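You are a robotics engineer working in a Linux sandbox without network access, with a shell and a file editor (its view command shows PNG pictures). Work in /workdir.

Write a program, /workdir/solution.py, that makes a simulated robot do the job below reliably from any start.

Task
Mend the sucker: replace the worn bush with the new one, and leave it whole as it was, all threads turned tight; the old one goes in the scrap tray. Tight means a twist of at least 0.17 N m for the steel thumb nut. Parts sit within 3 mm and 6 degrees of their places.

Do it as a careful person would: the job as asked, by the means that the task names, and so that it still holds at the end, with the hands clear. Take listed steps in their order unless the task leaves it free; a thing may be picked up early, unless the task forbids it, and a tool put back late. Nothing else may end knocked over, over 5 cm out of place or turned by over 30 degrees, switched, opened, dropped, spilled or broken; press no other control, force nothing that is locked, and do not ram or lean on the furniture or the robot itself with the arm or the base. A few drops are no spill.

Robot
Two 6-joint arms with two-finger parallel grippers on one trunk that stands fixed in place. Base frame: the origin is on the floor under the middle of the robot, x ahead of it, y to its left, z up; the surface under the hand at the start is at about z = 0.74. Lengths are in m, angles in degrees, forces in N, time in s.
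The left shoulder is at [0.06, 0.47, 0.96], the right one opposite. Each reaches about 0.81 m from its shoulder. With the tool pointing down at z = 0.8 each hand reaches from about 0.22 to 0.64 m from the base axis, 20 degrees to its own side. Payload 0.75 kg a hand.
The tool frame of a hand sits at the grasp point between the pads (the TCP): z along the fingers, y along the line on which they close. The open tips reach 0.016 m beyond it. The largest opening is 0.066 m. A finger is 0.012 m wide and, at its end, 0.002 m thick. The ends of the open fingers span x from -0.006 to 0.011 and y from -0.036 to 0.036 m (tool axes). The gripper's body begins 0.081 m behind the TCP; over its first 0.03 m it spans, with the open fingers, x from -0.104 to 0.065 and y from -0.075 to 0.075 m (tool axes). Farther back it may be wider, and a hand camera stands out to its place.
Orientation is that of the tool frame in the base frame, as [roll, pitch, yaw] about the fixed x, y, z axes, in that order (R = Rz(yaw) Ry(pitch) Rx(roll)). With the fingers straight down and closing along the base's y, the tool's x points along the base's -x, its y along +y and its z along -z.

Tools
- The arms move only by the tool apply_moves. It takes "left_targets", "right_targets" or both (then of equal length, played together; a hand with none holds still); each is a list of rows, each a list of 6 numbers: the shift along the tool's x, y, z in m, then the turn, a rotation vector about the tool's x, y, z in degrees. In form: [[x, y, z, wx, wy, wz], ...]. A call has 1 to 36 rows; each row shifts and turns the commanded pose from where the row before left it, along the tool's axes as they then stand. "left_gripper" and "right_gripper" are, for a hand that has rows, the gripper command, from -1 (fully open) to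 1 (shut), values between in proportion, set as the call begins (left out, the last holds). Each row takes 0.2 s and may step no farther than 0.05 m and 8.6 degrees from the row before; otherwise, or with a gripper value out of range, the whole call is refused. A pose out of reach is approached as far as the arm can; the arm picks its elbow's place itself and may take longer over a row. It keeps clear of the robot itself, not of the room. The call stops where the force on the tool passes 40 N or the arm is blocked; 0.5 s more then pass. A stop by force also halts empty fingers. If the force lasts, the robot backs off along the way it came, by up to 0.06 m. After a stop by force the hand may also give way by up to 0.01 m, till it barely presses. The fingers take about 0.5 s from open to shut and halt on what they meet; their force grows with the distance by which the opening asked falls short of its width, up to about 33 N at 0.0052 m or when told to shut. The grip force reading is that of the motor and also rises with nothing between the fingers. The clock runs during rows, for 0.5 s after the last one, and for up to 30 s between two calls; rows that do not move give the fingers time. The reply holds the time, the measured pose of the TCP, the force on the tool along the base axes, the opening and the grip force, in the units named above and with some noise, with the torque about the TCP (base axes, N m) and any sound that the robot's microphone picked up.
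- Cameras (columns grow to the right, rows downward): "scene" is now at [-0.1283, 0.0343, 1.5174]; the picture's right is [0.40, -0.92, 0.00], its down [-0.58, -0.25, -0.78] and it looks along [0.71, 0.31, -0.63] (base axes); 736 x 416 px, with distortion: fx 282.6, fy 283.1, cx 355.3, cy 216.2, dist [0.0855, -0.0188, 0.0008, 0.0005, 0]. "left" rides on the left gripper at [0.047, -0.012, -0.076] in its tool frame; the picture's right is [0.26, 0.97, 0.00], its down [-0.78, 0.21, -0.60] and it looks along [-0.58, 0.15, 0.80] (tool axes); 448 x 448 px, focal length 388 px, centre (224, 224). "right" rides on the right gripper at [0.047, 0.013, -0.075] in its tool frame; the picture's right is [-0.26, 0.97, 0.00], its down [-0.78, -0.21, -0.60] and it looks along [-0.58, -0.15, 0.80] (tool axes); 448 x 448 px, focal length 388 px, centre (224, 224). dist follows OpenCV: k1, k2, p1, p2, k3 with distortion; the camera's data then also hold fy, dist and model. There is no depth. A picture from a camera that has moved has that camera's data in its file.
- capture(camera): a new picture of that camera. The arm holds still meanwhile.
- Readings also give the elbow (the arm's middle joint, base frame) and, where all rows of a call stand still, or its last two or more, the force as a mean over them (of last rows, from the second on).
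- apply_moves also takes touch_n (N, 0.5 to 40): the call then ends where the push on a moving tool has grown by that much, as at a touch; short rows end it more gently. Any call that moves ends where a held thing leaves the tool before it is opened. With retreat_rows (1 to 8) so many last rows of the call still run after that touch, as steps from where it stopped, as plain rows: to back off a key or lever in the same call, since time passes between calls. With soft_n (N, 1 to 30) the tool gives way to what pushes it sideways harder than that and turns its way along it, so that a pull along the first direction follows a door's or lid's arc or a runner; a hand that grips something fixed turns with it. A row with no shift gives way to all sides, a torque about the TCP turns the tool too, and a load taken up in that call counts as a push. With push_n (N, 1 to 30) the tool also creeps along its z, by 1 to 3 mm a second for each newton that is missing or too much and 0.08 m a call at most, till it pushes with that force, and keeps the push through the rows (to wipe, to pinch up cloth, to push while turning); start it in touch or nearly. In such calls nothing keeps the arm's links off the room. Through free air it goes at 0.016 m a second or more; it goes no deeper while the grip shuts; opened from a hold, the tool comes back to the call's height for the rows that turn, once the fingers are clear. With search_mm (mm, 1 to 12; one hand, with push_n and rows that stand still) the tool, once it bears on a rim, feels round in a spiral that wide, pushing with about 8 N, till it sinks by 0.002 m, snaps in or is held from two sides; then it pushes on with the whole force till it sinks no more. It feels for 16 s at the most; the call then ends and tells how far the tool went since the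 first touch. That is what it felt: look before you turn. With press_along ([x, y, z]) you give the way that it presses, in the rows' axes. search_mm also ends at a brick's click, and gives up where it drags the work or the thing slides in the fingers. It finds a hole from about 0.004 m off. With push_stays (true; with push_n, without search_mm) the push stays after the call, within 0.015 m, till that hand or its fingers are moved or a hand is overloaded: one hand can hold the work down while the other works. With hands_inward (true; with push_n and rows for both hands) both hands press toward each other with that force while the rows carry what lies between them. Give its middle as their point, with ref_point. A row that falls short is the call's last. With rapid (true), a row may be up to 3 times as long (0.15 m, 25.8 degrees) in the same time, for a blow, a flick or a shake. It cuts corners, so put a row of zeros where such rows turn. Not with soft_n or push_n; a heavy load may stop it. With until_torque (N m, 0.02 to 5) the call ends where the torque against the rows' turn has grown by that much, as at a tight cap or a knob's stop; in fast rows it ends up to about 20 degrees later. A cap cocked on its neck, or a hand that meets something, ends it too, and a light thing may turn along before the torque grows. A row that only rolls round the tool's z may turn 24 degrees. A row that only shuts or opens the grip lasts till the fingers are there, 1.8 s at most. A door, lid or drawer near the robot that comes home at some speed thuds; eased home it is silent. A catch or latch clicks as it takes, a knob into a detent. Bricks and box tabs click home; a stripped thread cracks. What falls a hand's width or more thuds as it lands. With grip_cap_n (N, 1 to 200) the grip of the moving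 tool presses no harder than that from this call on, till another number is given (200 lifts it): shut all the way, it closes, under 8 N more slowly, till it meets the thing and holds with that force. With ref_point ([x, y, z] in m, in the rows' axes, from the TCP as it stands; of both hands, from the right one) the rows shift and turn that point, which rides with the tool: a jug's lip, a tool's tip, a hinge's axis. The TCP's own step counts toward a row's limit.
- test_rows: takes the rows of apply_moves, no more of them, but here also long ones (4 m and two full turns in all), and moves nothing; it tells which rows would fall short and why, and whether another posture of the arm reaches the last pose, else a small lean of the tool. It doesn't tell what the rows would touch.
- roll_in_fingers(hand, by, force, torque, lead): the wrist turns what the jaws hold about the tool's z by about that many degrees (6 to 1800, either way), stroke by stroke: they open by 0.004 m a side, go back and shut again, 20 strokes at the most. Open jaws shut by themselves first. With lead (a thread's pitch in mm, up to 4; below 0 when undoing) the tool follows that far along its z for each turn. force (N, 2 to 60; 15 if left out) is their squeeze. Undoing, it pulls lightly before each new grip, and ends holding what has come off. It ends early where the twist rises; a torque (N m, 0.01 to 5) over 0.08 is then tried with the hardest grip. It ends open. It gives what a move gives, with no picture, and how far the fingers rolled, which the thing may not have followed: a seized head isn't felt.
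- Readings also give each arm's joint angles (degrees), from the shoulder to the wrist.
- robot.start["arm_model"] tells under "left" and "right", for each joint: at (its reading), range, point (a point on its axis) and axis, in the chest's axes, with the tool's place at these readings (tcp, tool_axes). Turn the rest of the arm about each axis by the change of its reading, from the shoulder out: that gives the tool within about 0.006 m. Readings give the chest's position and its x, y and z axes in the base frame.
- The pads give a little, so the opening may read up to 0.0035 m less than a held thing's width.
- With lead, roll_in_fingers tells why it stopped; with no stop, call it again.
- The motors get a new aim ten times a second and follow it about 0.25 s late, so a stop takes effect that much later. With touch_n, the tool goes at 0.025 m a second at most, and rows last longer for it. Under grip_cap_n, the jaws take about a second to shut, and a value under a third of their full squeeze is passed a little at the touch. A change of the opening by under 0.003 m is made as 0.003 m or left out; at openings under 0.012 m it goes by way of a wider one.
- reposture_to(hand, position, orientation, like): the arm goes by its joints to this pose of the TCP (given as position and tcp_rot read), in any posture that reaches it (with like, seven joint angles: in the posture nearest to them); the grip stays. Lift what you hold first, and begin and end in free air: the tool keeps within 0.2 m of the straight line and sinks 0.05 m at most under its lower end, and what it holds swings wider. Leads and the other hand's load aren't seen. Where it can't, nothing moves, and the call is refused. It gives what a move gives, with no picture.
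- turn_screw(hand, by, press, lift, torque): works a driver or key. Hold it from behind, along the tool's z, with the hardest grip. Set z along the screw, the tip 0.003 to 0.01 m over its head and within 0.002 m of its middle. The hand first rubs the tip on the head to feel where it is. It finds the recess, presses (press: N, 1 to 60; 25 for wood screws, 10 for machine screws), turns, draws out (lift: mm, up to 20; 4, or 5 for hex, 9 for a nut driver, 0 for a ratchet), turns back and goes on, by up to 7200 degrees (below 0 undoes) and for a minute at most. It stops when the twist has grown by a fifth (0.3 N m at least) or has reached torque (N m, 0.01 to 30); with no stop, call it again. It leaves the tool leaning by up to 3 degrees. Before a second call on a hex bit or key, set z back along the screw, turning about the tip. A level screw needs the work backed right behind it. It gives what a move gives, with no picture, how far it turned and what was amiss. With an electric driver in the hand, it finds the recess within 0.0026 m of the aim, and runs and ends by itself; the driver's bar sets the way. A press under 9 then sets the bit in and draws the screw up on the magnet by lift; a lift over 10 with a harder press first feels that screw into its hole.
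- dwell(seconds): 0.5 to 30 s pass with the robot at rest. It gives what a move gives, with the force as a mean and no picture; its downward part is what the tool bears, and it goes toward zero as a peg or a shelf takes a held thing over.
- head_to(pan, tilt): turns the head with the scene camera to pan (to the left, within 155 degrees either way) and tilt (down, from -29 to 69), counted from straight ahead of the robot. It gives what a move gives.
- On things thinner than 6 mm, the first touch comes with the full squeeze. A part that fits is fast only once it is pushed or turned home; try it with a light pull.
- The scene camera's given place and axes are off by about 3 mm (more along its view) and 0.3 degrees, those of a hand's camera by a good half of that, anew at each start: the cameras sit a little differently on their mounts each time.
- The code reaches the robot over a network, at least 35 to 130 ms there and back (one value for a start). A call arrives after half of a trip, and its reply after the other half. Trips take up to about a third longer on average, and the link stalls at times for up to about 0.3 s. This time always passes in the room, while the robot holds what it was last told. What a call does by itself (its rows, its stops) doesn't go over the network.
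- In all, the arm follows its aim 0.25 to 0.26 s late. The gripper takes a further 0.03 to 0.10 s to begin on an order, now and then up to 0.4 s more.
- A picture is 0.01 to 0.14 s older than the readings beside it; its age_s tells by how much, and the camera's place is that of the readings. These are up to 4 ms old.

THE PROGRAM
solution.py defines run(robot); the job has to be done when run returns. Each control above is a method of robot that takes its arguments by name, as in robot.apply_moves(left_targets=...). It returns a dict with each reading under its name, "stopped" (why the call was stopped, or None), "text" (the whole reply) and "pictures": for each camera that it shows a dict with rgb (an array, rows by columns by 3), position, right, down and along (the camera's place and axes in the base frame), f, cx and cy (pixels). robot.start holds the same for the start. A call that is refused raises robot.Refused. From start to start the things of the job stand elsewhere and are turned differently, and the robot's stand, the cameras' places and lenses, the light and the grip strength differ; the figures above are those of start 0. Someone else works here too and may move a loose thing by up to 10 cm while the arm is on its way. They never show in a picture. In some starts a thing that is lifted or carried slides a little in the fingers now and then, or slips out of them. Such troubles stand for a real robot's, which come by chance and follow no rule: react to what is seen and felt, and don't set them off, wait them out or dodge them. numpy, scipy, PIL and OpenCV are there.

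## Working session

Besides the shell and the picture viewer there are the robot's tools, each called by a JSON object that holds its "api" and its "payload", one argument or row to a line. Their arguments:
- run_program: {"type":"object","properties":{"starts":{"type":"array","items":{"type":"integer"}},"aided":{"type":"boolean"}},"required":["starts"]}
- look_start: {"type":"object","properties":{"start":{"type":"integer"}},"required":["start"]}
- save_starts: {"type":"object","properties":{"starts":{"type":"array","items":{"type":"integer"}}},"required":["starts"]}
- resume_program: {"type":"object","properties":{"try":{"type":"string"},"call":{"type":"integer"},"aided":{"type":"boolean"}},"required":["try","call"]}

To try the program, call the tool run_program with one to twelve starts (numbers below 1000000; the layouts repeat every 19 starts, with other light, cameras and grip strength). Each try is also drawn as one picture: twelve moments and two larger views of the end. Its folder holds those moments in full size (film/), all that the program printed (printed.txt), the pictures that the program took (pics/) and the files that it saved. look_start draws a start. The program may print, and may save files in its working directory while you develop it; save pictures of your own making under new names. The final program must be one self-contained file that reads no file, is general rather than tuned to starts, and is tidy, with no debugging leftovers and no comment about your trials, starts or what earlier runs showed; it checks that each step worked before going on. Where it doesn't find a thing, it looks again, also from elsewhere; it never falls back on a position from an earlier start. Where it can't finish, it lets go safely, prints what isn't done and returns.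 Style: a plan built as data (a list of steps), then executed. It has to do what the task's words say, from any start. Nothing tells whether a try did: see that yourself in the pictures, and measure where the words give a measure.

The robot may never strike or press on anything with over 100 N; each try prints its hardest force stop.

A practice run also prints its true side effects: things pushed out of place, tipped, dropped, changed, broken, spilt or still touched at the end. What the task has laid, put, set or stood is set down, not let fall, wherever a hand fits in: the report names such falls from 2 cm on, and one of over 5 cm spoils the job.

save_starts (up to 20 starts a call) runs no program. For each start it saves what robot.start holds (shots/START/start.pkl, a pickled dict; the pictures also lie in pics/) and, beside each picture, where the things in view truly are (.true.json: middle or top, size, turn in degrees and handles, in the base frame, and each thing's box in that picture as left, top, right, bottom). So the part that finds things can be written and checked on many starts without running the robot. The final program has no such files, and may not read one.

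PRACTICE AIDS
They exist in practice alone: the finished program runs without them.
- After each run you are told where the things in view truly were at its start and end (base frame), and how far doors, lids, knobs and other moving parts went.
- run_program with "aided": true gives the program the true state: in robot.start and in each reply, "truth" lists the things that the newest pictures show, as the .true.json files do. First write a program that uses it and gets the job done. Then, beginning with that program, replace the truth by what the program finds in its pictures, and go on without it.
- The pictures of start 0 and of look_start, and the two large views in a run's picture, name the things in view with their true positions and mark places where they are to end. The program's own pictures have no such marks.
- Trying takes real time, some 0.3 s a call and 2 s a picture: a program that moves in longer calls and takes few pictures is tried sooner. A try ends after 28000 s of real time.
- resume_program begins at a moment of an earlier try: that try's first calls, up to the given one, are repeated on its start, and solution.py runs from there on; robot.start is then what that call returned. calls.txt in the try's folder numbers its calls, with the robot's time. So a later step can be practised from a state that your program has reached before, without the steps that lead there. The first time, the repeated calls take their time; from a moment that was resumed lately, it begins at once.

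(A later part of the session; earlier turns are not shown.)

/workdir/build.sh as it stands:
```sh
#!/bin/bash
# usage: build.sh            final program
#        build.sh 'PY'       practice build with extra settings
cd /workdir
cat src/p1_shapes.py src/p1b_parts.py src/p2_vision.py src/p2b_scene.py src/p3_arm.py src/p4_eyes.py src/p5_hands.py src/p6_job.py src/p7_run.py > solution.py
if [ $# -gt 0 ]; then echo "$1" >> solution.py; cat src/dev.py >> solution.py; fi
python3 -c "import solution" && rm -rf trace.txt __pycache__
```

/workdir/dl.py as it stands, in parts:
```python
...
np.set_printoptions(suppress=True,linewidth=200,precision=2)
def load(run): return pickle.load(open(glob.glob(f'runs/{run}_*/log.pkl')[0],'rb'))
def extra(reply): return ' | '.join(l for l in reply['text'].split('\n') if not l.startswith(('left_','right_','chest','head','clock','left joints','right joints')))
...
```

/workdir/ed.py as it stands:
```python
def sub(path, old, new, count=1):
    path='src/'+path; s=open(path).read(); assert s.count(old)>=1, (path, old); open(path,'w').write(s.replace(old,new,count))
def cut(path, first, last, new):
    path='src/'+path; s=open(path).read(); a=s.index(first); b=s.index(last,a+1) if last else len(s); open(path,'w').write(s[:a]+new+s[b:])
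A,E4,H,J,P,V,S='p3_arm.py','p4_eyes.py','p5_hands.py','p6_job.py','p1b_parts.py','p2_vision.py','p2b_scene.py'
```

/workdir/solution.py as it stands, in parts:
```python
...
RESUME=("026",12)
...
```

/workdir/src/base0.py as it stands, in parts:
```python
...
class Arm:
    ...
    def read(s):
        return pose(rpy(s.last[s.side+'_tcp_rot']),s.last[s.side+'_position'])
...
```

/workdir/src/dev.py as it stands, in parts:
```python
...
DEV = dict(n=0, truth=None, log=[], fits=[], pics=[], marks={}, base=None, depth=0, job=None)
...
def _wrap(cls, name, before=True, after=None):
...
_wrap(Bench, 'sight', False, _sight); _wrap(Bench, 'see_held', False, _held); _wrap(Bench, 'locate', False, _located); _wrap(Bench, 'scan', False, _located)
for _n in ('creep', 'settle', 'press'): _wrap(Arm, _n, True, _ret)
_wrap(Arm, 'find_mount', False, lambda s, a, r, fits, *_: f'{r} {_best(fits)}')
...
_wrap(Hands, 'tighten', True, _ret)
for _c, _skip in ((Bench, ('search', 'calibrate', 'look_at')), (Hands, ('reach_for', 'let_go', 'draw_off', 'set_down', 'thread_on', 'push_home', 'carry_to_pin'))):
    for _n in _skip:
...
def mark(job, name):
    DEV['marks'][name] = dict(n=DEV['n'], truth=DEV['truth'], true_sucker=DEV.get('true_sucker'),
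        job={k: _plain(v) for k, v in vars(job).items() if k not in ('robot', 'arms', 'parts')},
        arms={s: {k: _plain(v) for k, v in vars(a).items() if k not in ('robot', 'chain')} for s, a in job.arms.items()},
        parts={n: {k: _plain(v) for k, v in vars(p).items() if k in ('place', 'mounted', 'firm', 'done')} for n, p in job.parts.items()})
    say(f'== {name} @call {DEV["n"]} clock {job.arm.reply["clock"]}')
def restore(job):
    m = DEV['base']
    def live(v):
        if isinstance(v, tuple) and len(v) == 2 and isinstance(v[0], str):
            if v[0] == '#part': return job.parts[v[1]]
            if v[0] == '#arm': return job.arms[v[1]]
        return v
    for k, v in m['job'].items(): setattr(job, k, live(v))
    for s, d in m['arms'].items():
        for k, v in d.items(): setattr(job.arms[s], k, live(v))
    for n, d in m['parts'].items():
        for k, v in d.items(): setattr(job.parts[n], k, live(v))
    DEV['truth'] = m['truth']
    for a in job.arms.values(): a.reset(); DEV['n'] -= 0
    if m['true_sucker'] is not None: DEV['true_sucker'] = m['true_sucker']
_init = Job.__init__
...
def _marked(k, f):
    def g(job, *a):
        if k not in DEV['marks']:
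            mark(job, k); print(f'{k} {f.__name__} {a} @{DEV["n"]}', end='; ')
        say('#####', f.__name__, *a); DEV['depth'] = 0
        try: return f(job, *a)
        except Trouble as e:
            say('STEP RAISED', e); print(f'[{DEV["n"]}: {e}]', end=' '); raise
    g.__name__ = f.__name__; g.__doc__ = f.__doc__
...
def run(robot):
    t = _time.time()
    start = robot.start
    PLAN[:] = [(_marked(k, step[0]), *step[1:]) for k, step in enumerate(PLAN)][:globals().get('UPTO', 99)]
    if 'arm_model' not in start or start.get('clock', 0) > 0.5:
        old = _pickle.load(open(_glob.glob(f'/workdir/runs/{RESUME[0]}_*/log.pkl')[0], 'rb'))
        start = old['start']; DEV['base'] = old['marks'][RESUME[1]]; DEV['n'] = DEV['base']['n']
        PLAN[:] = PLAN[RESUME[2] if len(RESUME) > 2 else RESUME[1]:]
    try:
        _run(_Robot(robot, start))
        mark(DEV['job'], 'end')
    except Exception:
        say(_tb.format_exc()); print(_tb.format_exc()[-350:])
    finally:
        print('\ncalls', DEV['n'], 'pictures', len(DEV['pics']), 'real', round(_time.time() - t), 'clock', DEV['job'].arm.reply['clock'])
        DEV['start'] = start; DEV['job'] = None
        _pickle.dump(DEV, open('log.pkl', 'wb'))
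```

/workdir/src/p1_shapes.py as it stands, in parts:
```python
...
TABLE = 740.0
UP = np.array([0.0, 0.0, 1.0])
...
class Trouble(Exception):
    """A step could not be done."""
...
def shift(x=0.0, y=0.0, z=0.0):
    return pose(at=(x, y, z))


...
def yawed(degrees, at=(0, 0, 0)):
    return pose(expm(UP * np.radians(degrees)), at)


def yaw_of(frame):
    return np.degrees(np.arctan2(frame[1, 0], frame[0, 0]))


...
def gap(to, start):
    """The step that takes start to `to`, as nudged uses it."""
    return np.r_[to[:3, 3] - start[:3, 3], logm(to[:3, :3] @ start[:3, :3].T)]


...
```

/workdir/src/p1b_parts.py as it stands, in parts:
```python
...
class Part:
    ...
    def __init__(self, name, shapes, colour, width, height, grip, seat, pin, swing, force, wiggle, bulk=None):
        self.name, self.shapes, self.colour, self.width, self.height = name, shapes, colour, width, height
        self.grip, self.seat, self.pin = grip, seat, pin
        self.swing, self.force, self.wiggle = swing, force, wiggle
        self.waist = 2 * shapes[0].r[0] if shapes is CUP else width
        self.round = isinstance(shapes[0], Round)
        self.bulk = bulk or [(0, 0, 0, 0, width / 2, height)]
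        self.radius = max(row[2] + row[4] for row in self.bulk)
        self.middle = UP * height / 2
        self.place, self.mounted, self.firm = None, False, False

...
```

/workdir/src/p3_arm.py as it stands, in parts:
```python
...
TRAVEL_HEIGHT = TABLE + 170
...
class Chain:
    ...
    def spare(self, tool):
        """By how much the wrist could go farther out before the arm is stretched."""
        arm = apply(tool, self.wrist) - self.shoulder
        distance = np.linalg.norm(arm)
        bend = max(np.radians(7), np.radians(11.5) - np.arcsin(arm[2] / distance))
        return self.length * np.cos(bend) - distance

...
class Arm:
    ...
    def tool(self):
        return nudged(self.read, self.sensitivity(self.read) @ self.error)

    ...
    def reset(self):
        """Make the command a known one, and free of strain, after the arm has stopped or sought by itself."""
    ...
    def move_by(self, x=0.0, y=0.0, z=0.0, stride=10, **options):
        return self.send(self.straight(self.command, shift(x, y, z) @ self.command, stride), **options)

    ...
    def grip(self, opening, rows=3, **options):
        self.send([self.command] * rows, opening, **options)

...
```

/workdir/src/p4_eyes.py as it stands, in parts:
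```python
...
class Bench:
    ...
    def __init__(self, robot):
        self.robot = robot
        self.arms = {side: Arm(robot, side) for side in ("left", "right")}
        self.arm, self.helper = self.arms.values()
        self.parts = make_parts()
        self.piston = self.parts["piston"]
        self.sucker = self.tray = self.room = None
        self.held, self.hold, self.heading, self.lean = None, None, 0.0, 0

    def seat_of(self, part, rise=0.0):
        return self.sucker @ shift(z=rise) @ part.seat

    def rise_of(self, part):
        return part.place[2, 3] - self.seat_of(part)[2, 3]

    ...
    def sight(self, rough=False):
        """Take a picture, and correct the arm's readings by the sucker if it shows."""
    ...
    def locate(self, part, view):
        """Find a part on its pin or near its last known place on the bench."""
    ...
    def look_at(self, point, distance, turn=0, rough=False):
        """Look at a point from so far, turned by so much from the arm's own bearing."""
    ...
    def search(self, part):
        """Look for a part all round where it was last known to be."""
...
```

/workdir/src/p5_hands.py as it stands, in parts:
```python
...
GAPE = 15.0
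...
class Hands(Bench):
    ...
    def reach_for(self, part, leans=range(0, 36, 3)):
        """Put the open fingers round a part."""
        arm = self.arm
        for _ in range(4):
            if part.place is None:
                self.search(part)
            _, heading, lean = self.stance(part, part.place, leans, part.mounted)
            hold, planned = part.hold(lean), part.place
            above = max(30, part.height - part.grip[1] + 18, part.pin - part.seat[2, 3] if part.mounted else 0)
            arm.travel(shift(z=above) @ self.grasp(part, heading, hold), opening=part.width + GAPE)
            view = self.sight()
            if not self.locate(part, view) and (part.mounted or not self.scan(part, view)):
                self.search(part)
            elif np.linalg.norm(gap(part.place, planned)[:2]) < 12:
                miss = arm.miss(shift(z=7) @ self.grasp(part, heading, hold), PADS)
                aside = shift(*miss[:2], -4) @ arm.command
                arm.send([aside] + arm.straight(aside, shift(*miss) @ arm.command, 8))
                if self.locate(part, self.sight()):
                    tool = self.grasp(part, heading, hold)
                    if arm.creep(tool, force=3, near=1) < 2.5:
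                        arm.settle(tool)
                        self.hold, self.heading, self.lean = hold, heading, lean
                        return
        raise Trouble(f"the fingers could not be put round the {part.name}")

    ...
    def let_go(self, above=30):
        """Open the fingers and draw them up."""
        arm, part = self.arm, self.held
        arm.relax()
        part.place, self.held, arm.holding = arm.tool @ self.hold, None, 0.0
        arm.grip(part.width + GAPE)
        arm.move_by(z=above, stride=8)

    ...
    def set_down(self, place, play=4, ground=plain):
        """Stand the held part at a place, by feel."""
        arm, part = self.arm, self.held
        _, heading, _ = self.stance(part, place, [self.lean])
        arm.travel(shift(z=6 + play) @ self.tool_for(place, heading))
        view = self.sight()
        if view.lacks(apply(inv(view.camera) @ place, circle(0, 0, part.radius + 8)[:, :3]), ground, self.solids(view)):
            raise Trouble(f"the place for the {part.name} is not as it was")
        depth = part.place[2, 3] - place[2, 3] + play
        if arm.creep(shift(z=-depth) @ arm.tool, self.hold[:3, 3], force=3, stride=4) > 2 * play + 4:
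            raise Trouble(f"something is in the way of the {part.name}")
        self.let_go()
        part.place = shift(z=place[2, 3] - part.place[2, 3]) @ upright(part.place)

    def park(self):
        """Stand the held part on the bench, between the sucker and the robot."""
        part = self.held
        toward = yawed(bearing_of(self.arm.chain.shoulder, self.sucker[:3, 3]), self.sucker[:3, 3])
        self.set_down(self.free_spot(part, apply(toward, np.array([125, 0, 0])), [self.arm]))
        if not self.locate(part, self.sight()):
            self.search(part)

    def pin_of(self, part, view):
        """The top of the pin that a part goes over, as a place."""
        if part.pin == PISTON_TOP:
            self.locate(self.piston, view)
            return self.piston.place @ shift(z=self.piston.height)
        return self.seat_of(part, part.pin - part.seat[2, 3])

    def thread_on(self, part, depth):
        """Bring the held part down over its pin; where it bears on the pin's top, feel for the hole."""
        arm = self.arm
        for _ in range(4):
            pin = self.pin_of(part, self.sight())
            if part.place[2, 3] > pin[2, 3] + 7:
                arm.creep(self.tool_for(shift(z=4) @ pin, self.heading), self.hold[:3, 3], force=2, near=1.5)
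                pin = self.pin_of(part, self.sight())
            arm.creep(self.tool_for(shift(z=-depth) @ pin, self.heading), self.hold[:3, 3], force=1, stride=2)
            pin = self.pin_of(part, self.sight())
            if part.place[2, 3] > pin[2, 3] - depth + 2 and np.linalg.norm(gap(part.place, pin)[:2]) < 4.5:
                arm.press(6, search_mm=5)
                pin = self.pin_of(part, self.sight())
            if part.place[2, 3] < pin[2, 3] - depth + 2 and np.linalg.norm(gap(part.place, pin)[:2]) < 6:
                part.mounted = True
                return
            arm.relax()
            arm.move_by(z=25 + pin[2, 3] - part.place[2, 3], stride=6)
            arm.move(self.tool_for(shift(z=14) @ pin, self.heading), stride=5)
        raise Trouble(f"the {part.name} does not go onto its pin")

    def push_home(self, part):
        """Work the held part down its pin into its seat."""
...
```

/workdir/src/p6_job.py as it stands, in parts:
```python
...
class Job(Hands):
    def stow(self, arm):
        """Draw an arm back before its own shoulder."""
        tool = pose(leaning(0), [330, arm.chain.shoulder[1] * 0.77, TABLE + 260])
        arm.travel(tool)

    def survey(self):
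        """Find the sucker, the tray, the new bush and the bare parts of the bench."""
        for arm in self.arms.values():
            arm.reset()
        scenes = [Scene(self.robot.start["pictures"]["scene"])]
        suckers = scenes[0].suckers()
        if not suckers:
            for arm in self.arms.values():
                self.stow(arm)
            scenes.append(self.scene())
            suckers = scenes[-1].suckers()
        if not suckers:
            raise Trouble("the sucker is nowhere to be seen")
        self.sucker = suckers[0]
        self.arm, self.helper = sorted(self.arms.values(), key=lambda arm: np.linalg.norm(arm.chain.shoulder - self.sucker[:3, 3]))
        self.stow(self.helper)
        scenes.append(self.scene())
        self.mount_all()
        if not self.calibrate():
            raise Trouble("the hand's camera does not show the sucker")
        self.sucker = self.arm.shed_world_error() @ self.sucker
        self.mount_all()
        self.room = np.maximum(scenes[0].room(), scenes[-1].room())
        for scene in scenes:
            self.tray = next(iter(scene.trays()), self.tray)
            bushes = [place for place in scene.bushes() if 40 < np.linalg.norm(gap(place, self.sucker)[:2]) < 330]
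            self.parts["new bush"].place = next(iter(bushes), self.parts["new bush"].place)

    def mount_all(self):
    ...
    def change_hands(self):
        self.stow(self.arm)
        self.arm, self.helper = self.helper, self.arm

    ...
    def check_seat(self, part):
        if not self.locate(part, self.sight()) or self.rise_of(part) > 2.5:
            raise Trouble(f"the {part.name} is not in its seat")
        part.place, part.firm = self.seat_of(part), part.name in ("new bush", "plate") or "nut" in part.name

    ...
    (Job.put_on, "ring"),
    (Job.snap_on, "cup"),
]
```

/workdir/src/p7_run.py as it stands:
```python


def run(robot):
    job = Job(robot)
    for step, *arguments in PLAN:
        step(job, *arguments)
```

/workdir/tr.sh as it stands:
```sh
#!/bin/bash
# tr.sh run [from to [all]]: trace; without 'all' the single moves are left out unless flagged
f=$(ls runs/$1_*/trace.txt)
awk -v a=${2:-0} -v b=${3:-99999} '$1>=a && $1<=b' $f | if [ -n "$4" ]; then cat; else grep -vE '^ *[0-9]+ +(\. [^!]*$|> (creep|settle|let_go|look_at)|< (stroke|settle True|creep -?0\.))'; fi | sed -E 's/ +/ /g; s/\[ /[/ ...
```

```bash
cd /workdir && df -h . | tail -1 && python3 - <<'E'
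import pickle,numpy as np
s=pickle.load(open('shots/0/start.pkl','rb'))
print(s['arm_model']['left']['range'])
from ed import *
open('src/p7_run.py','w').write('''

def title(step, *arguments):
    return " ".join([step.__name__.replace("_", " "), *arguments])


def attempt(job, step, *arguments):
    """Do one step of the plan, recovering and trying again after a trouble."""
    for number in range(TRIES):
        try:
            if number:
                job.recover()
            step(job, *arguments)
            return True
        except (Trouble, job.robot.Refused) as trouble:
            print(f"{title(step, *arguments)}: {trouble}")
    return False


def run(robot):
    job = Job(robot)
    for number, entry in enumerate(PLAN):
        if not attempt(job, *entry):
            job.give_up()
            print("Not done:", ", ".join(title(*entry) for entry in PLAN[number:]))
            return
    print("The sucker is mended, and the worn bush is in the scrap tray.")
''')
sub(J,'''        self.stow(self.helper)
        scenes.append''','''        self.fitter = self.arm
        self.stow(self.helper)
        scenes.append''')
sub(J,'''            self.parts["new bush"].place = next(iter(bushes), self.parts["new bush"].place)
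''','''            spare.place = next(iter(bushes), spare.place)
        if spare.place is None:
            self.search(spare)
''')
sub(J,'''        for scene in scenes:
            self.tray''','''        spare = self.parts["new bush"]
        for scene in scenes:
            self.tray''')
sub(E4,"self.arm, self.helper = self.arms.values()\n","self.arm, self.helper = self.arms.values()\n        self.fitter = self.arm\n")
sub(J,'''        self.sight()
        if self.arm.side == "right":
            self.change_hands()
''','''        if not self.locate(part, self.sight()):
            part.lost = True
            raise Trouble(f"the {name} is not to be seen in the tray")
        if self.arm is not self.fitter:
            self.change_hands()
''')
sub(J,'''        self.let_go()
        self.check_seat(part)


PLAN = [''','''        self.let_go()
        self.check_seat(part)

    def stand_clear(self):
        """Look the sucker over from above, and draw the hand back."""
        view = self.look_at(self.sucker[:3, 3] + UP * 80, 170)
        for name in ("first nut", "second nut", "cup"):
            part = self.parts[name]
            if not self.locate(part, view) or abs(self.rise_of(part)) > 3:
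                raise Trouble(f"the {name} is not in its seat")
        self.stow(self.arm)

    def raise_hand(self):
        """Get the hand up into free air, leaving on its pin what is on it."""
        arm, part = self.arm, self.held
        arm.reset()
        if part and not arm.holding:
            part.place, part.lost, self.held = arm.tool @ self.hold, True, None
        elif part and part.mounted:
            self.let_go(0)
        if not self.held and arm.opening < arm.width + 3:
            arm.grip(arm.width + GAPE)
        arm.move_by(z=max(0, TRAVEL_HEIGHT - arm.tool[2, 3]), stride=6)

    def recover(self):
        """After a trouble, raise the hand and find again what was lost."""
        self.raise_hand()
        for part in self.parts.values():
            if part.lost:
                self.retrieve(part)

    def retrieve(self, part):
        """Find a part that was dropped, on its pin or on the bench."""
        below = shift(*part.place[:2, 3], TABLE) @ yawed(yaw_of(part.place))
        part.mounted = np.linalg.norm(gap(below, self.seat_of(part))[:2]) < 15
        if not (part.mounted and self.locate(part, self.look_at(self.seat_of(part)[:3, 3], 150))):
            part.place, part.mounted = below, False
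            self.search(part)
        part.lost = False

    def give_up(self):
        """Set down what is held and draw the hand back, as far as that can be done safely."""
        try:
            self.raise_hand()
            if self.held:
                self.park()
            self.stow(self.arm)
        except (Trouble, self.robot.Refused) as trouble:
            print(f"the hand is not clear: {trouble}")


TRIES = 5
PLAN = [''')
sub(J,'''    (Job.snap_on, "cup"),
''','''    (Job.snap_on, "cup"),
    (Job.stand_clear,),
''')
sub(P,"self.place, self.mounted, self.firm = None, False, False","self.place, self.mounted, self.firm, self.lost = None, False, False, False")
sub('dev.py',"('place', 'mounted', 'firm', 'done')","('place', 'mounted', 'firm', 'lost')")
sub('dev.py',"""mark(job, k); print(f'{k} {f.__name__} {a} @{DEV["n"]}', end='; ')""","""mark(job, k)""")
sub('dev.py',"""print(f'[{DEV["n"]}: {e}]', end=' '); raise""","""print(f'[{DEV["n"]}]', end=' '); raise""")
sub('dev.py',"for _n in ('creep', 'settle', 'press'): _wrap(Arm, _n, True, _ret)","for _n in ('creep', 'press'): _wrap(Arm, _n, True, _ret)\n_wrap(Arm, 'settle')")
sub('dev.py',"glob(f'/workdir/runs/{RESUME[0]}_*/log.pkl')","glob(f'/workdir/runs/{RESUME[0]}*/log.pkl')")
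sub('dev.py',"(Bench, ('search', 'calibrate', 'look_at')),","(Bench, ('search', 'calibrate', 'look_at')), (Job, ('recover', 'retrieve', 'give_up', 'change_hands', 'stand_up')),")
sub('dev.py',"    DEV['truth'] = m['truth']\n","    DEV['truth'] = m['truth']\n    if 'fitter' not in m['job']: job.fitter = job.arms['left']\n")
E
sed -i 's#runs/$1_\*/trace.txt#runs/$1*/trace.txt#' tr.sh; sed -i "s#runs/{run}_\*/log.pkl#runs/{run}*/log.pkl#" dl.py; ls runs; ./build.sh 'TRIES=3'
```

```text
/dev/vda        252G  1.8G   80G   3% /
[[-175.0, 175.0], [-104.0, 70.0], [0.0, 0.0], [2.0, 178.0], [-175.0, 175.0], [-105.0, 126.0], [-175.0, 175.0]]
002_start0
003_start1
004_start4
005_start4
006_start4
007_start4
008_start0
009_start0
010_start0
011_start0
012_start0
013_start0
014_start0
015_start0
016_start0
017_start0
018_start0
019_start0
020_start0
021_start0
022_start0
023_start0
024_start0
025_start0
026_start0
027_start0
027_start3
027_start9
028_start0
```

{"api": "run_program", "payload": {
  "starts": [1,3,4,7,9,13],
  "aided": true
}}

```text
start 1: the program ran to its end; ended at 1262 s after 978 calls; force stops 3, the hardest at 40 N; side effects: none; picture: runs/029_start1/film.png
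truly, at the start (base frame, m): new bush middle [0.515, 0.053, 0.755], turned 96.0 degrees; blue cover plate middle [0.54, 0.17, 0.804], turned -90.0 degrees; steel thumb nut middle [0.54, 0.215, 0.814], turned -90.0 degrees; steel thumb nut middle [0.54, 0.125, 0.814], turned -90.0 degrees; red sucker cup middle [0.54, 0.17, 0.847], turned -90.0 degrees; scrap tray top [0.27, -0.11, 0.744], turned -101.0 degrees; scrap tray middle [0.27, -0.11, 0.752], turned -101.0 degrees
truly, at the end (base frame, m): sucker piston middle [0.54, 0.17, 0.803], turned -87.0 degrees; new bush middle [0.54, 0.17, 0.793], turned 134.0 degrees; blue cover plate middle [0.539, 0.171, 0.804], turned -90.0 degrees; white spacer ring middle [0.541, 0.17, 0.832], turned -91.0 degrees; steel thumb nut middle [0.54, 0.215, 0.814], turned -86.0 degrees; steel thumb nut middle [0.54, 0.125, 0.814], turned -121.0 degrees; red sucker cup middle [0.541, 0.169, 0.849], turned -85.0 degrees; worn bush middle [0.276, -0.105, 0.759], turned -106.0 degrees; scrap tray top [0.27, -0.11, 0.744], turned -101.0 degrees; scrap tray middle [0.27, -0.11, 0.752], turned -101.0 degrees
[188] unscrew first nut: something is in the way of the first nut
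[342] unscrew second nut: the second nut did not come off
[384] unscrew second nut: the second nut did not come off
[509] scrap worn bush: the worn bush did not come off
The sucker is mended, and the worn bush is in the scrap tray.

calls 978 pictures 107 real 1031 clock 1262.3

start 3: the program ran to its end; ended at 1099 s after 881 calls; force stops 2, the hardest at 40 N; side effects: none; picture: runs/029_start3/film.png
truly, at the start (base frame, m): sucker piston middle [0.54, 0.12, 0.802], turned -90.0 degrees; new bush middle [0.574, 0.238, 0.755], turned -24.0 degrees; blue cover plate middle [0.54, 0.12, 0.804], turned -90.0 degrees; white spacer ring middle [0.54, 0.12, 0.832], turned -90.0 degrees; steel thumb nut middle [0.54, 0.165, 0.814], turned -90.0 degrees; steel thumb nut middle [0.54, 0.075, 0.814], turned -90.0 degrees; red sucker cup middle [0.54, 0.12, 0.847], turned -90.0 degrees; worn bush middle [0.54, 0.12, 0.793], turned -90.0 degrees; scrap tray top [0.27, -0.16, 0.744], turned -101.0 degrees; scrap tray middle [0.27, -0.16, 0.752], turned -101.0 degrees
truly, at the end (base frame, m): sucker piston middle [0.54, 0.12, 0.803], turned -91.0 degrees; new bush middle [0.54, 0.12, 0.793], turned -4.0 degrees; blue cover plate middle [0.54, 0.12, 0.804], turned -90.0 degrees; white spacer ring middle [0.407, 0.136, 0.746], turned -98.0 degrees; steel thumb nut middle [0.469, 0.261, 0.746], turned 162.0 degrees; steel thumb nut middle [0.38, 0.242, 0.746], turned -80.0 degrees; red sucker cup middle [0.435, 0.199, 0.748], turned -90.0 degrees; worn bush middle [0.266, -0.165, 0.759], turned -107.0 degrees; scrap tray top [0.272, -0.162, 0.744], turned -100.0 degrees; scrap tray middle [0.272, -0.162, 0.752], turned -100.0 degrees
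[83] press piston: the part has left the fingers
[105] press piston: the part has left the fingers
[305] unscrew second nut: the second nut does not turn
[526] unscrew second nut: something is in the way of the second nut
[562] take off plate: the plate did not come off
[829] screw on second nut: the second nut does not go onto its pin
[842] screw on second nut: the left hand has been forced off its way
[865] screw on second nut: the left hand has been forced off its way
Not done: screw on second nut, screw on first nut, put on ring, snap on cup, stand clear

calls 881 pictures 104 real 908 clock 1098.9

start 4: the program ran to its end; ended at 1307 s after 892 calls; force stops 1, the hardest at 40 N; side effects: none; picture: runs/029_start4/film.png
truly, at the start (base frame, m): new bush middle [0.662, 0.236, 0.755], turned -79.0 degrees; blue cover plate middle [0.54, 0.17, 0.804], turned -90.0 degrees; steel thumb nut middle [0.54, 0.215, 0.814], turned -90.0 degrees; steel thumb nut middle [0.54, 0.125, 0.814], turned -90.0 degrees; red sucker cup middle [0.54, 0.17, 0.847], turned -90.0 degrees; scrap tray top [0.27, -0.11, 0.744], turned -101.0 degrees; scrap tray middle [0.27, -0.11, 0.752], turned -101.0 degrees
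truly, at the end (base frame, m): sucker piston middle [0.54, 0.17, 0.802], turned -88.0 degrees; new bush middle [0.54, 0.17, 0.793], turned -96.0 degrees; blue cover plate middle [0.539, 0.171, 0.804], turned -90.0 degrees; white spacer ring middle [0.539, 0.17, 0.832], turned -91.0 degrees; steel thumb nut middle [0.54, 0.215, 0.814], turned 13.0 degrees; steel thumb nut middle [0.54, 0.125, 0.814], turned 114.0 degrees; red sucker cup middle [0.54, 0.17, 0.847], turned -89.0 degrees; worn bush middle [0.27, -0.104, 0.759], turned -119.0 degrees; scrap tray top [0.27, -0.11, 0.744], turned -101.0 degrees; scrap tray middle [0.27, -0.11, 0.752], turned -101.0 degrees
[184] unscrew first nut: something is in the way of the first nut
[213] unscrew second nut: the left hand has been forced off its way
[426] put on new bush: something is in the way of the new bush
The sucker is mended, and the worn bush is in the scrap tray.

calls 892 pictures 105 real 1078 clock 1307.2

start 7: the program ran to its end; ended at 591 s after 430 calls; force stops 3, the hardest at 67 N; side effects: lifter nut1 on the floor; picture: runs/029_start7/film.png
truly, at the start (base frame, m): sucker piston middle [0.54, 0.17, 0.802], turned -90.0 degrees; blue cover plate middle [0.54, 0.17, 0.804], turned -90.0 degrees; white spacer ring middle [0.54, 0.17, 0.832], turned -90.0 degrees; steel thumb nut middle [0.54, 0.215, 0.814], turned -90.0 degrees; steel thumb nut middle [0.54, 0.125, 0.814], turned -90.0 degrees; red sucker cup middle [0.54, 0.17, 0.847], turned -90.0 degrees; worn bush middle [0.54, 0.17, 0.793], turned -90.0 degrees; scrap tray top [0.27, -0.11, 0.744], turned -101.0 degrees; scrap tray middle [0.27, -0.11, 0.752], turned -101.0 degrees
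truly, at the end (base frame, m): sucker piston middle [0.541, 0.171, 0.803], turned -85.0 degrees; blue cover plate middle [0.541, 0.17, 0.804], turned -90.0 degrees; white spacer ring middle [0.469, 0.294, 0.746], turned -80.0 degrees; steel thumb nut middle [0.406, 0.17, 0.746], turned 57.0 degrees; red sucker cup middle [0.425, 0.241, 0.748], turned -90.0 degrees; worn bush middle [0.541, 0.17, 0.793], turned -90.0 degrees; scrap tray top [0.27, -0.11, 0.744], turned -101.0 degrees; scrap tray middle [0.27, -0.11, 0.752], turned -101.0 degrees
[362] unscrew second nut: the second nut did not come off
[416] unscrew second nut: the second nut is not on its stud
unscrew second nut: row 1 steps farther than a row can; nothing moved
Not done: unscrew second nut, take off plate, scrap worn bush, press piston, put on new bush, put on plate, screw on second nut, screw on first nut, put on ring, snap on cup, stand clear

calls 430 pictures 34 real 473 clock 591.0

start 9: the program ran to its end; ended at 1427 s after 1125 calls; force stops 0; side effects: none; picture: runs/029_start9/film.png
truly, at the start (base frame, m): sucker piston middle [0.58, 0.255, 0.802], turned -45.0 degrees; new bush middle [0.372, 0.324, 0.755], turned 66.0 degrees; blue cover plate middle [0.58, 0.255, 0.804], turned -45.0 degrees; white spacer ring middle [0.58, 0.255, 0.832], turned -45.0 degrees; steel thumb nut middle [0.548, 0.286, 0.814], turned -45.0 degrees; steel thumb nut middle [0.612, 0.223, 0.814], turned -45.0 degrees; red sucker cup middle [0.58, 0.255, 0.847], turned -45.0 degrees; worn bush middle [0.58, 0.255, 0.793], turned -45.0 degrees; scrap tray top [0.587, -0.134, 0.744], turned -56.0 degrees; scrap tray middle [0.587, -0.134, 0.752], turned -56.0 degrees
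truly, at the end (base frame, m): sucker piston middle [0.58, 0.255, 0.802], turned -48.0 degrees; new bush middle [0.58, 0.255, 0.793], turned 72.0 degrees; blue cover plate middle [0.579, 0.254, 0.804], turned -45.0 degrees; white spacer ring middle [0.581, 0.255, 0.832], turned -60.0 degrees; steel thumb nut middle [0.548, 0.286, 0.814], turned -35.0 degrees; steel thumb nut middle [0.612, 0.223, 0.814], turned -54.0 degrees; red sucker cup middle [0.444, 0.261, 0.748], turned -51.0 degrees; worn bush middle [0.592, -0.135, 0.759], turned -109.0 degrees; scrap tray top [0.587, -0.134, 0.744], turned -56.0 degrees; scrap tray middle [0.587, -0.134, 0.752], turned -56.0 degrees
[379] unscrew second nut: the fingers missed the second nut
[712] screw on second nut: the second nut does not take the thread
[920] put on ring: the ring is not in its seat
[1016] put on ring: the ring does not go home
[1118] put on ring: the ring does not go home
Not done: put on ring, snap on cup, stand clear

calls 1125 pictures 117 real 1297 clock 1427.2

start 13: the program ran to its end; ended at 1050 s after 702 calls; force stops 1, the hardest at 40 N; side effects: none; picture: runs/029_start13/film.png
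truly, at the start (base frame, m): new bush middle [0.492, 0.171, 0.755], turned -142.0 degrees; blue cover plate middle [0.59, 0.22, 0.804], turned -90.0 degrees; steel thumb nut middle [0.59, 0.265, 0.814], turned -90.0 degrees; steel thumb nut middle [0.59, 0.175, 0.814], turned -90.0 degrees; red sucker cup middle [0.59, 0.22, 0.847], turned -90.0 degrees; worn bush middle [0.59, 0.22, 0.793], turned -90.0 degrees; scrap tray top [0.32, -0.06, 0.744], turned -101.0 degrees; scrap tray middle [0.32, -0.06, 0.752], turned -101.0 degrees
truly, at the end (base frame, m): 
[74] press piston: the fingers missed the piston
[183] unscrew first nut: something is in the way of the first nut
[287] unscrew second nut: something is in the way of the second nut
[485] screw on second nut: the left hand has been forced off its way
[623] screw on first nut: the part has left the fingers
[680] screw on first nut: the first nut is not on its stud
[698] screw on first nut: the left hand has been forced off its way
Not done: screw on first nut, put on ring, snap on cup, stand clear

calls 702 pictures 89 real 838 clock 1049.5
```

```bash
cd /workdir && for s in 1 4; do echo "--- $s"; f=runs/029_start$s/trace.txt; grep -E '==|HEARD' $f | cut -c1-110 | sed -E 's/ +/ /g' | awk '{printf "%s; ", $0}' | cut -c1-1500; echo; done; ./tr.sh 029_start1/ 955 978 2>/dev/null | head -5; ./tr.sh 029_start4 878 892 all
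```

```text
--- 1
 0 == 0 @call 0 clock 0.0;  11 == 1 @call 11 clock 18.2;  26 ! apply_moves HEARD pop None None None clock 34.9;  26 . foot [ 1.7 2.6 113.9] hd -33 lag [ 0.4 3.5 -0.1 0.1 1.1 -0. ] eff 28.5 w 28.5 g 34 F [ 12. -;  39 == 2 @call 39 clock 50.0;  67 == 3 @call 67 clock 83.3;  107 == 4 @call 107 clock 124.9;  201 == 5 @call 201 clock 284.1;  463 == 6 @call 463 clock 602.0;  490 == 7 @call 490 clock 636.4;  552 == 8 @call 552 clock 708.0;  554 == 9 @call 554 clock 713.2;  620 == 10 @call 620 clock 790.5;  664 == 11 @call 664 clock 834.1;  784 == 12 @call 784 clock 1005.7;  907 == 13 @call 907 clock 1176.8;  941 == 14 @call 941 clock 1213.0;  957 ! apply_moves HEARD None stopped in row 6 (left hand): it sank and bears again, or is held from two s;  960 ! apply_moves HEARD None None None [4.38, -2.86, 9.12] clock 1241.6;  963 ! apply_moves HEARD None None None [1.0, -0.89, 13.33] clock 1244.6;  966 ! apply_moves HEARD None None None [-2.49, 1.13, 15.19] clock 1247.7;  969 ! apply_moves HEARD None None None [-4.78, 2.72, 16.78] clock 1250.7;  975 == 15 @call 975 clock 1255.4;  978 == end @call 978 clock 1262.3; 

--- 4
 0 == 0 @call 0 clock 0.0;  11 == 1 @call 11 clock 19.4;  26 ! apply_moves HEARD pop None None None clock 37.3;  26 . foot [ 0.8 1.8 114.7] hd -32 lag [0.1 3.5 0.8 0. 0.5 0. ] eff 28.3 w 28.9 g 33 F [ 19. -13. -16;  39 == 2 @call 39 clock 54.5;  65 == 3 @call 65 clock 88.5;  89 == 4 @call 89 clock 117.3;  198 == 5 @call 198 clock 317.2;  342 == 6 @call 342 clock 543.0;  370 == 7 @call 370 clock 581.0;  410 == 8 @call 410 clock 632.1;  412 == 9 @call 412 clock 637.4;  491 == 10 @call 491 clock 740.4;  536 == 11 @call 536 clock 790.5;  721 == 12 @call 721 clock 1038.8;  743 ! apply_moves HEARD None stopped in row 6 (left hand): it sank and bears again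, or is held from two s;  821 == 13 @call 821 clock 1216.9;  859 == 14 @call 859 clock 1262.0;  874 ! apply_moves HEARD None None None [11.01, -6.9, 9.09] clock 1284.5;  877 ! apply_moves HEARD None None None [2.73, -1.86, 8.48] clock 1287.8;  880 ! apply_moves HEARD snap None None [4.19, -2.77, 15.1] clock 1291.0;  883 ! apply_moves HEARD None None None [0.66, -0.93, 18.24] clock 1294.2;  889 == 15 @call 889 clock 1300.2;  892 == end @call 892 clock 1307.2; 

 878 . foot [0.4 0.5 100.5] hd -31 lag [-0. 0. -0.3 0. 0.5 -0. ] eff 0.3 w 29.4 g 33 F [-10. 6. -2.] Tz 0.01 tw 0.01 
 878 < press None
 879 < see_held cup 0.71/71 moved [-0.1 -0. 0.2] [-0.3 0.5 -0. ] foot [0.3 0.3 100.5] tilt 3.9 | true [0. 1.] foot 100 tilt 3
 879 < sight 0.47/495 corr [0. 0.1 -0.2] [-0. -0. 0.]
 879 > press 20
 880 ! apply_moves HEARD snap None None [4.19, -2.77, 15.1] clock 1291.0
 881 . foot [0.1 1.7 98.6] hd -31 lag [0.1 -0.1 0. -0.1 0.2 0.1] eff -0.5 w 29.4 g 33 F [-12. 7. -2.] Tz 0.0 tw -0.00 
 881 < press None
 882 < see_held cup 0.73/76 moved [-0.2 -0. 0.1] [-0.2 2.2 -0. ] foot [-0.2 1. 98.9] tilt 4.8 | true [0. 2.] foot 98 tilt 3
 882 < sight 0.48/465 corr [-0.1 0. 0.1] [0. 0.1 -0. ]
 882 > press 26
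 883 ! apply_moves HEARD None None None [0.66, -0.93, 18.24] clock 1294.2
 884 . foot [0.2 1.5 98.6] hd -32 lag [0.1 -0. -0.1 -0.1 0.4 -0.1] eff -0.1 w 29.4 g 33 F [-8. 6. -2.] Tz -0.04 tw -0.04 
 884 < press None
 885 < see_held cup 0.75/77 moved [-0.3 -0. 0.3] [-0.1 1.4 0. ] foot [-0.1 1. 99.1] tilt 4.9 | true [0. 2.] foot 98 tilt 3
 885 < sight 0.47/441 corr [0. 0.1 0.1] [0. -0. 0.]
 885 > let_go
 886 . foot [-0.2 0.8 99.1] hd -32 lag [0. -0.2 0.3 -0. -0.2 0. ] eff -1.3 w 29.4 g 33 F [18. -11. 4.] Tz 0.01 tw -0.01 
 887 . pads [0.8 4.4 109.1] hd -32 lag [-0. -0.2 0.4 -0. -0.3 -0. ] eff -1.7 w 47.5 g 0 F [-8. 6. -2.] Tz -0.04 tw -0.02 
 888 . pads [-0.1 3.2 128.1] hd -32 lag [-0. 0.8 0.7 -0. -0.3 0.1] eff 6.2 w 47.5 g 0 F [1. -1. -7.] Tz -0.01 tw 0.00 
 889 < sight 0.46/449 corr [0.1 -0.1 -0.1] [-0. -0. -0.]
 889 < locate cup True 0.76/123 foot [0. -1.3 98.7] mid [0.1 -0.7] tilt 4.0 | true [0. 0.] foot 99 tilt 0
 889 == 15 @call 889 clock 1300.2
 889 ##### stand_clear
 889 > look_at [542.99 174.87 820. ] 170
 890 . pads [-13.1 -34. 140.5] hd -32 lag [-0.2 0.9 -0.5 -0.2 0. -0.4] eff 7.9 w 65.9 g 0 F [19. -12. -2.] Tz 0.0 tw -0.02 
 891 < sight 0.60/904 corr [-0.3 -0.1 0. ] [-0. -0. 0.1]
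 891 < locate first nut True 0.65/114 foot [-45.3 0.9 67.2] mid [-45.2 0.8] tilt 1.3 | true [-45. 0.] foot 68 tilt 0
 891 < locate second nut True 0.56/114 foot [45.5 0.5 68. ] mid [45.4 0.4] tilt 1.3 | true [45. 0.] foot 68 tilt 0
 891 < locate cup True 0.77/132 foot [0.2 -0.1 98.3] mid [0.2 -0.1] tilt 0.1 | true [0. 0.] foot 99 tilt 0
 892 . pads [-190.9 -209.2 243.8] hd -1 lag [-0.3 0.5 -0.5 0. 0.2 -0.8] eff 8.6 w 65.9 g 0 F [8. -5. 4.] Tz -0.06 tw -0.07 
 892 == end @call 892 clock 1307.2
```

```bash
cd /workdir && ./tr.sh 029_start1/ 2>/dev/null >/dev/null; cat > tr.sh <<'E'
#!/bin/bash
# tr.sh run:start [from to [all]]: trace; without 'all' the single moves are left out unless flagged
if [[ $1 == *:* ]]; then f=runs/${1%:*}_start${1#*:}/trace.txt; else f=$(ls runs/$1_*/trace.txt | head -1); fi
awk -v a=${2:-0} -v b=${3:-99999} '$1>=a && $1<=b' $f | if [ -n "$4" ]; then cat; else grep -vE '^ *[0-9]+ +(\. [^!]*$|> (creep|settle|let_go|look_at)|< (stroke|settle True|creep -?0\.))'; fi | grep -vE '< press None|LOOSE corr \[0. 0. 0.\]' | sed -E 's/ +/ /g; s/\[ /[/g; s/ \]/]/g; s/\. /  /g; s/\.\]/]/g; s/-0 /0 /g; s/ +/ /g; s/^ //' | cut -c1-150
E
python3 - <<'E'
s=open('/workdir/dl.py').read()
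s=s.replace("def load(run): return pickle.load(open(glob.glob(f'runs/{run}*/log.pkl')[0],'rb'))","def load(run): return pickle.load(open(glob.glob('runs/%s_start%s/log.pkl'%tuple((run+':*').split(':')[:2]))[0],'rb'))")
open('/workdir/dl.py','w').write(s)
E
cat rf.py; ./tr.sh 029:1 950 975 all
```

```text
from dl import *
def G(l): return [(globals()[n],p) for n,p in l]
def refit(D,f,**k):
    v=View(picture(D,f['n']));v.hidden=np.unpackbits(f['hidden']).reshape(448,448);v.camera=f['camera']
    a=dict(prior=f['prior'],spread=f['spread'],about=f['about'],others=G(f['others']),reach=f['reach'],swing=f['swing']);a.update(k)
    return v,v.fit(G(f['group']),**a)
def tile(v,f,r,S=2,half=None):
    im=cv2.resize(v.rgb[...,::-1].copy(),None,fx=S,fy=S,interpolation=cv2.INTER_CUBIC)
    E=v.edges(G(f['group']),r.frame,G(f['others']))
    if len(E):
        P,uv,n=v.across(E,r.frame);off,st=v.steps_across(uv,n,2);w=(st*np.exp(-.5*(off/.7)**2)).max(1)
        for (x,y),k in zip(uv,w): cv2.circle(im,(int((x+.5)*S),int((y+.5)*S)),1,(0,255,0) if k>.4 else (0,0,255),-1)
        if half:
            c=np.clip(uv.mean(0),half,448-half).astype(int)*S;im=im[c[1]-half*S:c[1]+half*S,c[0]-half*S:c[0]+half*S]
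    elif half: im=im[:2*half*S,:2*half*S]
    im=im.copy();cv2.putText(im,f"{f['n']} {f['group'][0][0]} {r.score:.2f}/{r.count}",(3,14),0,.5,(0,255,255));return im
def sheet(ims,cols,out='v/a.png'):
    while len(ims)%cols: ims.append(0*ims[0])
    cv2.imwrite(out,np.vstack([np.hstack(ims[i:i+cols]) for i in range(0,len(ims),cols)]))
def best(D,n,name):
    return max([f for f in D['fits'] if f['n']==n and f['group'][0][0]==name],key=lambda f:f['score']*np.sqrt(f['count']))
if __name__=='__main__':
    D=load(sys.argv[1]);ims=[]
    for a in sys.argv[3:]:
        n,name=a.split(':');f=best(D,int(n),name);v,r=refit(D,f);h=int(sys.argv[2]);ims.append(tile(v,f,r,3 if 0<h<80 else 2 if h else 1,h))
    sheet(ims,min(len(ims),4 if 0<h<90 else 3))
950 pads [-64.6 -112.8 11.2] hd -33 lag [0.2 0 0 0 0.1 0.2] eff -0.5 w 19.2 g 34 F [6 -4 -4] Tz 0.0 tw -0.00 
951 foot [-66.7 -116.7 16] hd -33 lag [0.3 0.8 0.5 -0.2 -0.5 0.4] eff 8.6 w 19.2 g 33 F [0 -1 -9] Tz 0.03 tw 0.02 
952 < see_held cup 0.28/78 MISSED moved [0 0 0] [0 0 0] foot [-66.8 -116.8 16.1] tilt 1.1 | true [-66 -119] foot 16 tilt 5
952 < sight 0.82/148 corr [-0.1 0.1 0.1] [0 0 0]
952 < stance (0.00,-32.63,0)
953 foot [-1.4 -1.9 122.7] hd -33 lag [0 -1.3 0 -0.1 0.3 -0.1] eff -10.3 w 19.2 g 33 F [3 0 6] Tz -0.01 tw -0.02 
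953 > thread_on cup 4
954 < see_held cup 0.35/76 moved [0.5 -0.9 -0.9] [-0.5 0.6 0] foot [-0.3 -2 121.5] tilt 1.0 | true [-1 -3] foot 122 tilt 5
954 < sight 0.49/651 corr [0.1 -0.1 -0.3] [0 -0.2 -0.1]
954 < locate piston True 0.60/22 foot [0 -0.1 28.2] mid [0 0.4] tilt 0.6 | true [0 0] foot 16 tilt 0
954 > creep @[-0.6 1.4 142.1] [0.36 -0.99 24.9] force=1 stride=2
955 foot [-0.1 -1.7 117.1] hd -33 lag [0 -1.1 0.2 0.1 0.4 -0.1] eff -8.8 w 26.0 g 34 F [-7 3 3] Tz 0.0 tw -0.01 
955 < creep -0.11
956 < see_held cup 0.54/82 moved [0.1 0.7 0.1] [-3.6 0.1 0] foot [0 -1.7 117] tilt 3.9 | true [-1 -3] foot 118 tilt 7
956 < sight 0.49/615 corr [-0.1 0 -0.2] [0.1 0 -0]
956 < locate piston True 0.62/30 foot [0 0 20] mid [-0.1 -0] tilt 0.2 | true [0 0] foot 16 tilt 0
956 > press 6 search_mm=5
957 ! apply_moves HEARD None stopped in row 6 (left hand): it sank and bears again, or is held from two sides; the commanded pose is now the measured 
958 foot [0.2 2.9 97.9] hd -33 lag [0 0 -0.2 0 0.3 -0] eff 0.1 w 29.0 g 33 F [-6 4 -2] Tz -0.03 tw -0.02 
959 < see_held cup 0.70/81 moved [-0.9 -0.4 1.4] [-2.5 -2 0] foot [0.7 2 99.5] tilt 6.3 | true [-1 1] foot 99 tilt 7
959 < sight 0.50/567 corr [-0.1 -0.1 0] [0 0 -0]
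959 < locate piston True 0.49/53 foot [0.1 -0.1 16.1] mid [0.1 0.4] tilt 0.6 | true [0 0] foot 16 tilt 1
959 > press 8
960 ! apply_moves HEARD None None None [4.38, -2.86, 9.12] clock 1241.6
961 foot [0.9 2.1 99.4] hd -33 lag [0 -0.1 0.1 0 0.2 0] eff -0.7 w 29.0 g 33 F [-9 6 -2] Tz -0.03 tw -0.02 
962 < see_held cup 0.73/98 moved [-0.6 -0.3 0.9] [-0.4 2.1 0] foot [0.7 1.3 100.4] tilt 6.4 | true [0 2] foot 99 tilt 7
962 < sight 0.50/563 corr [0.2 -0.1 -0] [0 0 0]
962 > press 14
963 ! apply_moves HEARD None None None [1.0, -0.89, 13.33] clock 1244.6
964 foot [0.9 1.8 100.2] hd -33 lag [0.1 -0.1 0.1 -0.1 0.2 0.1] eff -1.0 w 28.9 g 33 F [-7 5 -1] Tz -0.03 tw -0.02 
965 < see_held cup 0.75/95 moved [-0.2 0 0.6] [-0.9 4.2 0] foot [0.5 0.7 100.9] tilt 8.2 | true [0 2] foot 98 tilt 7
965 < sight 0.51/552 corr [-0.1 0 -0] [0 0 0]
965 > press 20
966 ! apply_moves HEARD None None None [-2.49, 1.13, 15.19] clock 1247.7
967 foot [0.8 1.1 101] hd -33 lag [0.1 0 -0.2 -0.1 0.5 0.1] eff -0.3 w 28.9 g 32 F [-13 9 -3] Tz 0.0 tw -0.00 
968 < see_held cup 0.75/99 moved [-0.3 -0.1 0.2] [-0.4 1.8 0] foot [0.4 0.5 101.4] tilt 9.2 | true [0 2] foot 99 tilt 8
968 < sight 0.50/544 corr [0 0.1 0.1] [0 0 -0]
968 > press 26
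969 ! apply_moves HEARD None None None [-4.78, 2.72, 16.78] clock 1250.7
970 foot [0.6 1.4 100.6] hd -33 lag [0.1 0 -0.2 -0.2 0.6 0] eff 0.1 w 28.8 g 33 F [-10 7 -2] Tz -0.03 tw -0.03 
971 < see_held cup 0.79/100 moved [0 0 -0.2] [-0.5 2.4 -0] foot [0.5 0.9 100.4] tilt 10.3 | true [0 2] foot 98 tilt 9
971 < sight 0.49/528 corr [0 -0.1 -0.1] [0 0 -0]
971 > let_go
972 foot [0.5 0.9 100.7] hd -33 lag [0 0 0 0 0 -0] eff -0.1 w 28.8 g 33 F [14 -8 3] Tz -0.04 tw -0.03 
973 pads [0.1 4.7 110.7] hd -33 lag [0 0 -0.1 0 0.3 -0] eff -0.2 w 46.7 g 0 F [-11 7 -3] Tz -0.03 tw -0.01 
974 pads [-0.2 4.3 131.7] hd -33 lag [0 0.8 0.1 0 0.1 0.2] eff 6.2 w 46.7 g 0 F [-2 1 -5] Tz -0.03 tw -0.00 
975 < sight 0.52/521 corr [0 -0.1 -0.2] [0 0 -0.1]
975 < locate cup True 0.78/135 foot [0.8 1.3 99.4] mid [0.8 1.4] tilt 0.9 | true [1 1] foot 100 tilt 1
975 == 15 @call 975 clock 1255.4
975 ##### stand_clear
975 > look_at [536.5 164.94 820] 170
```

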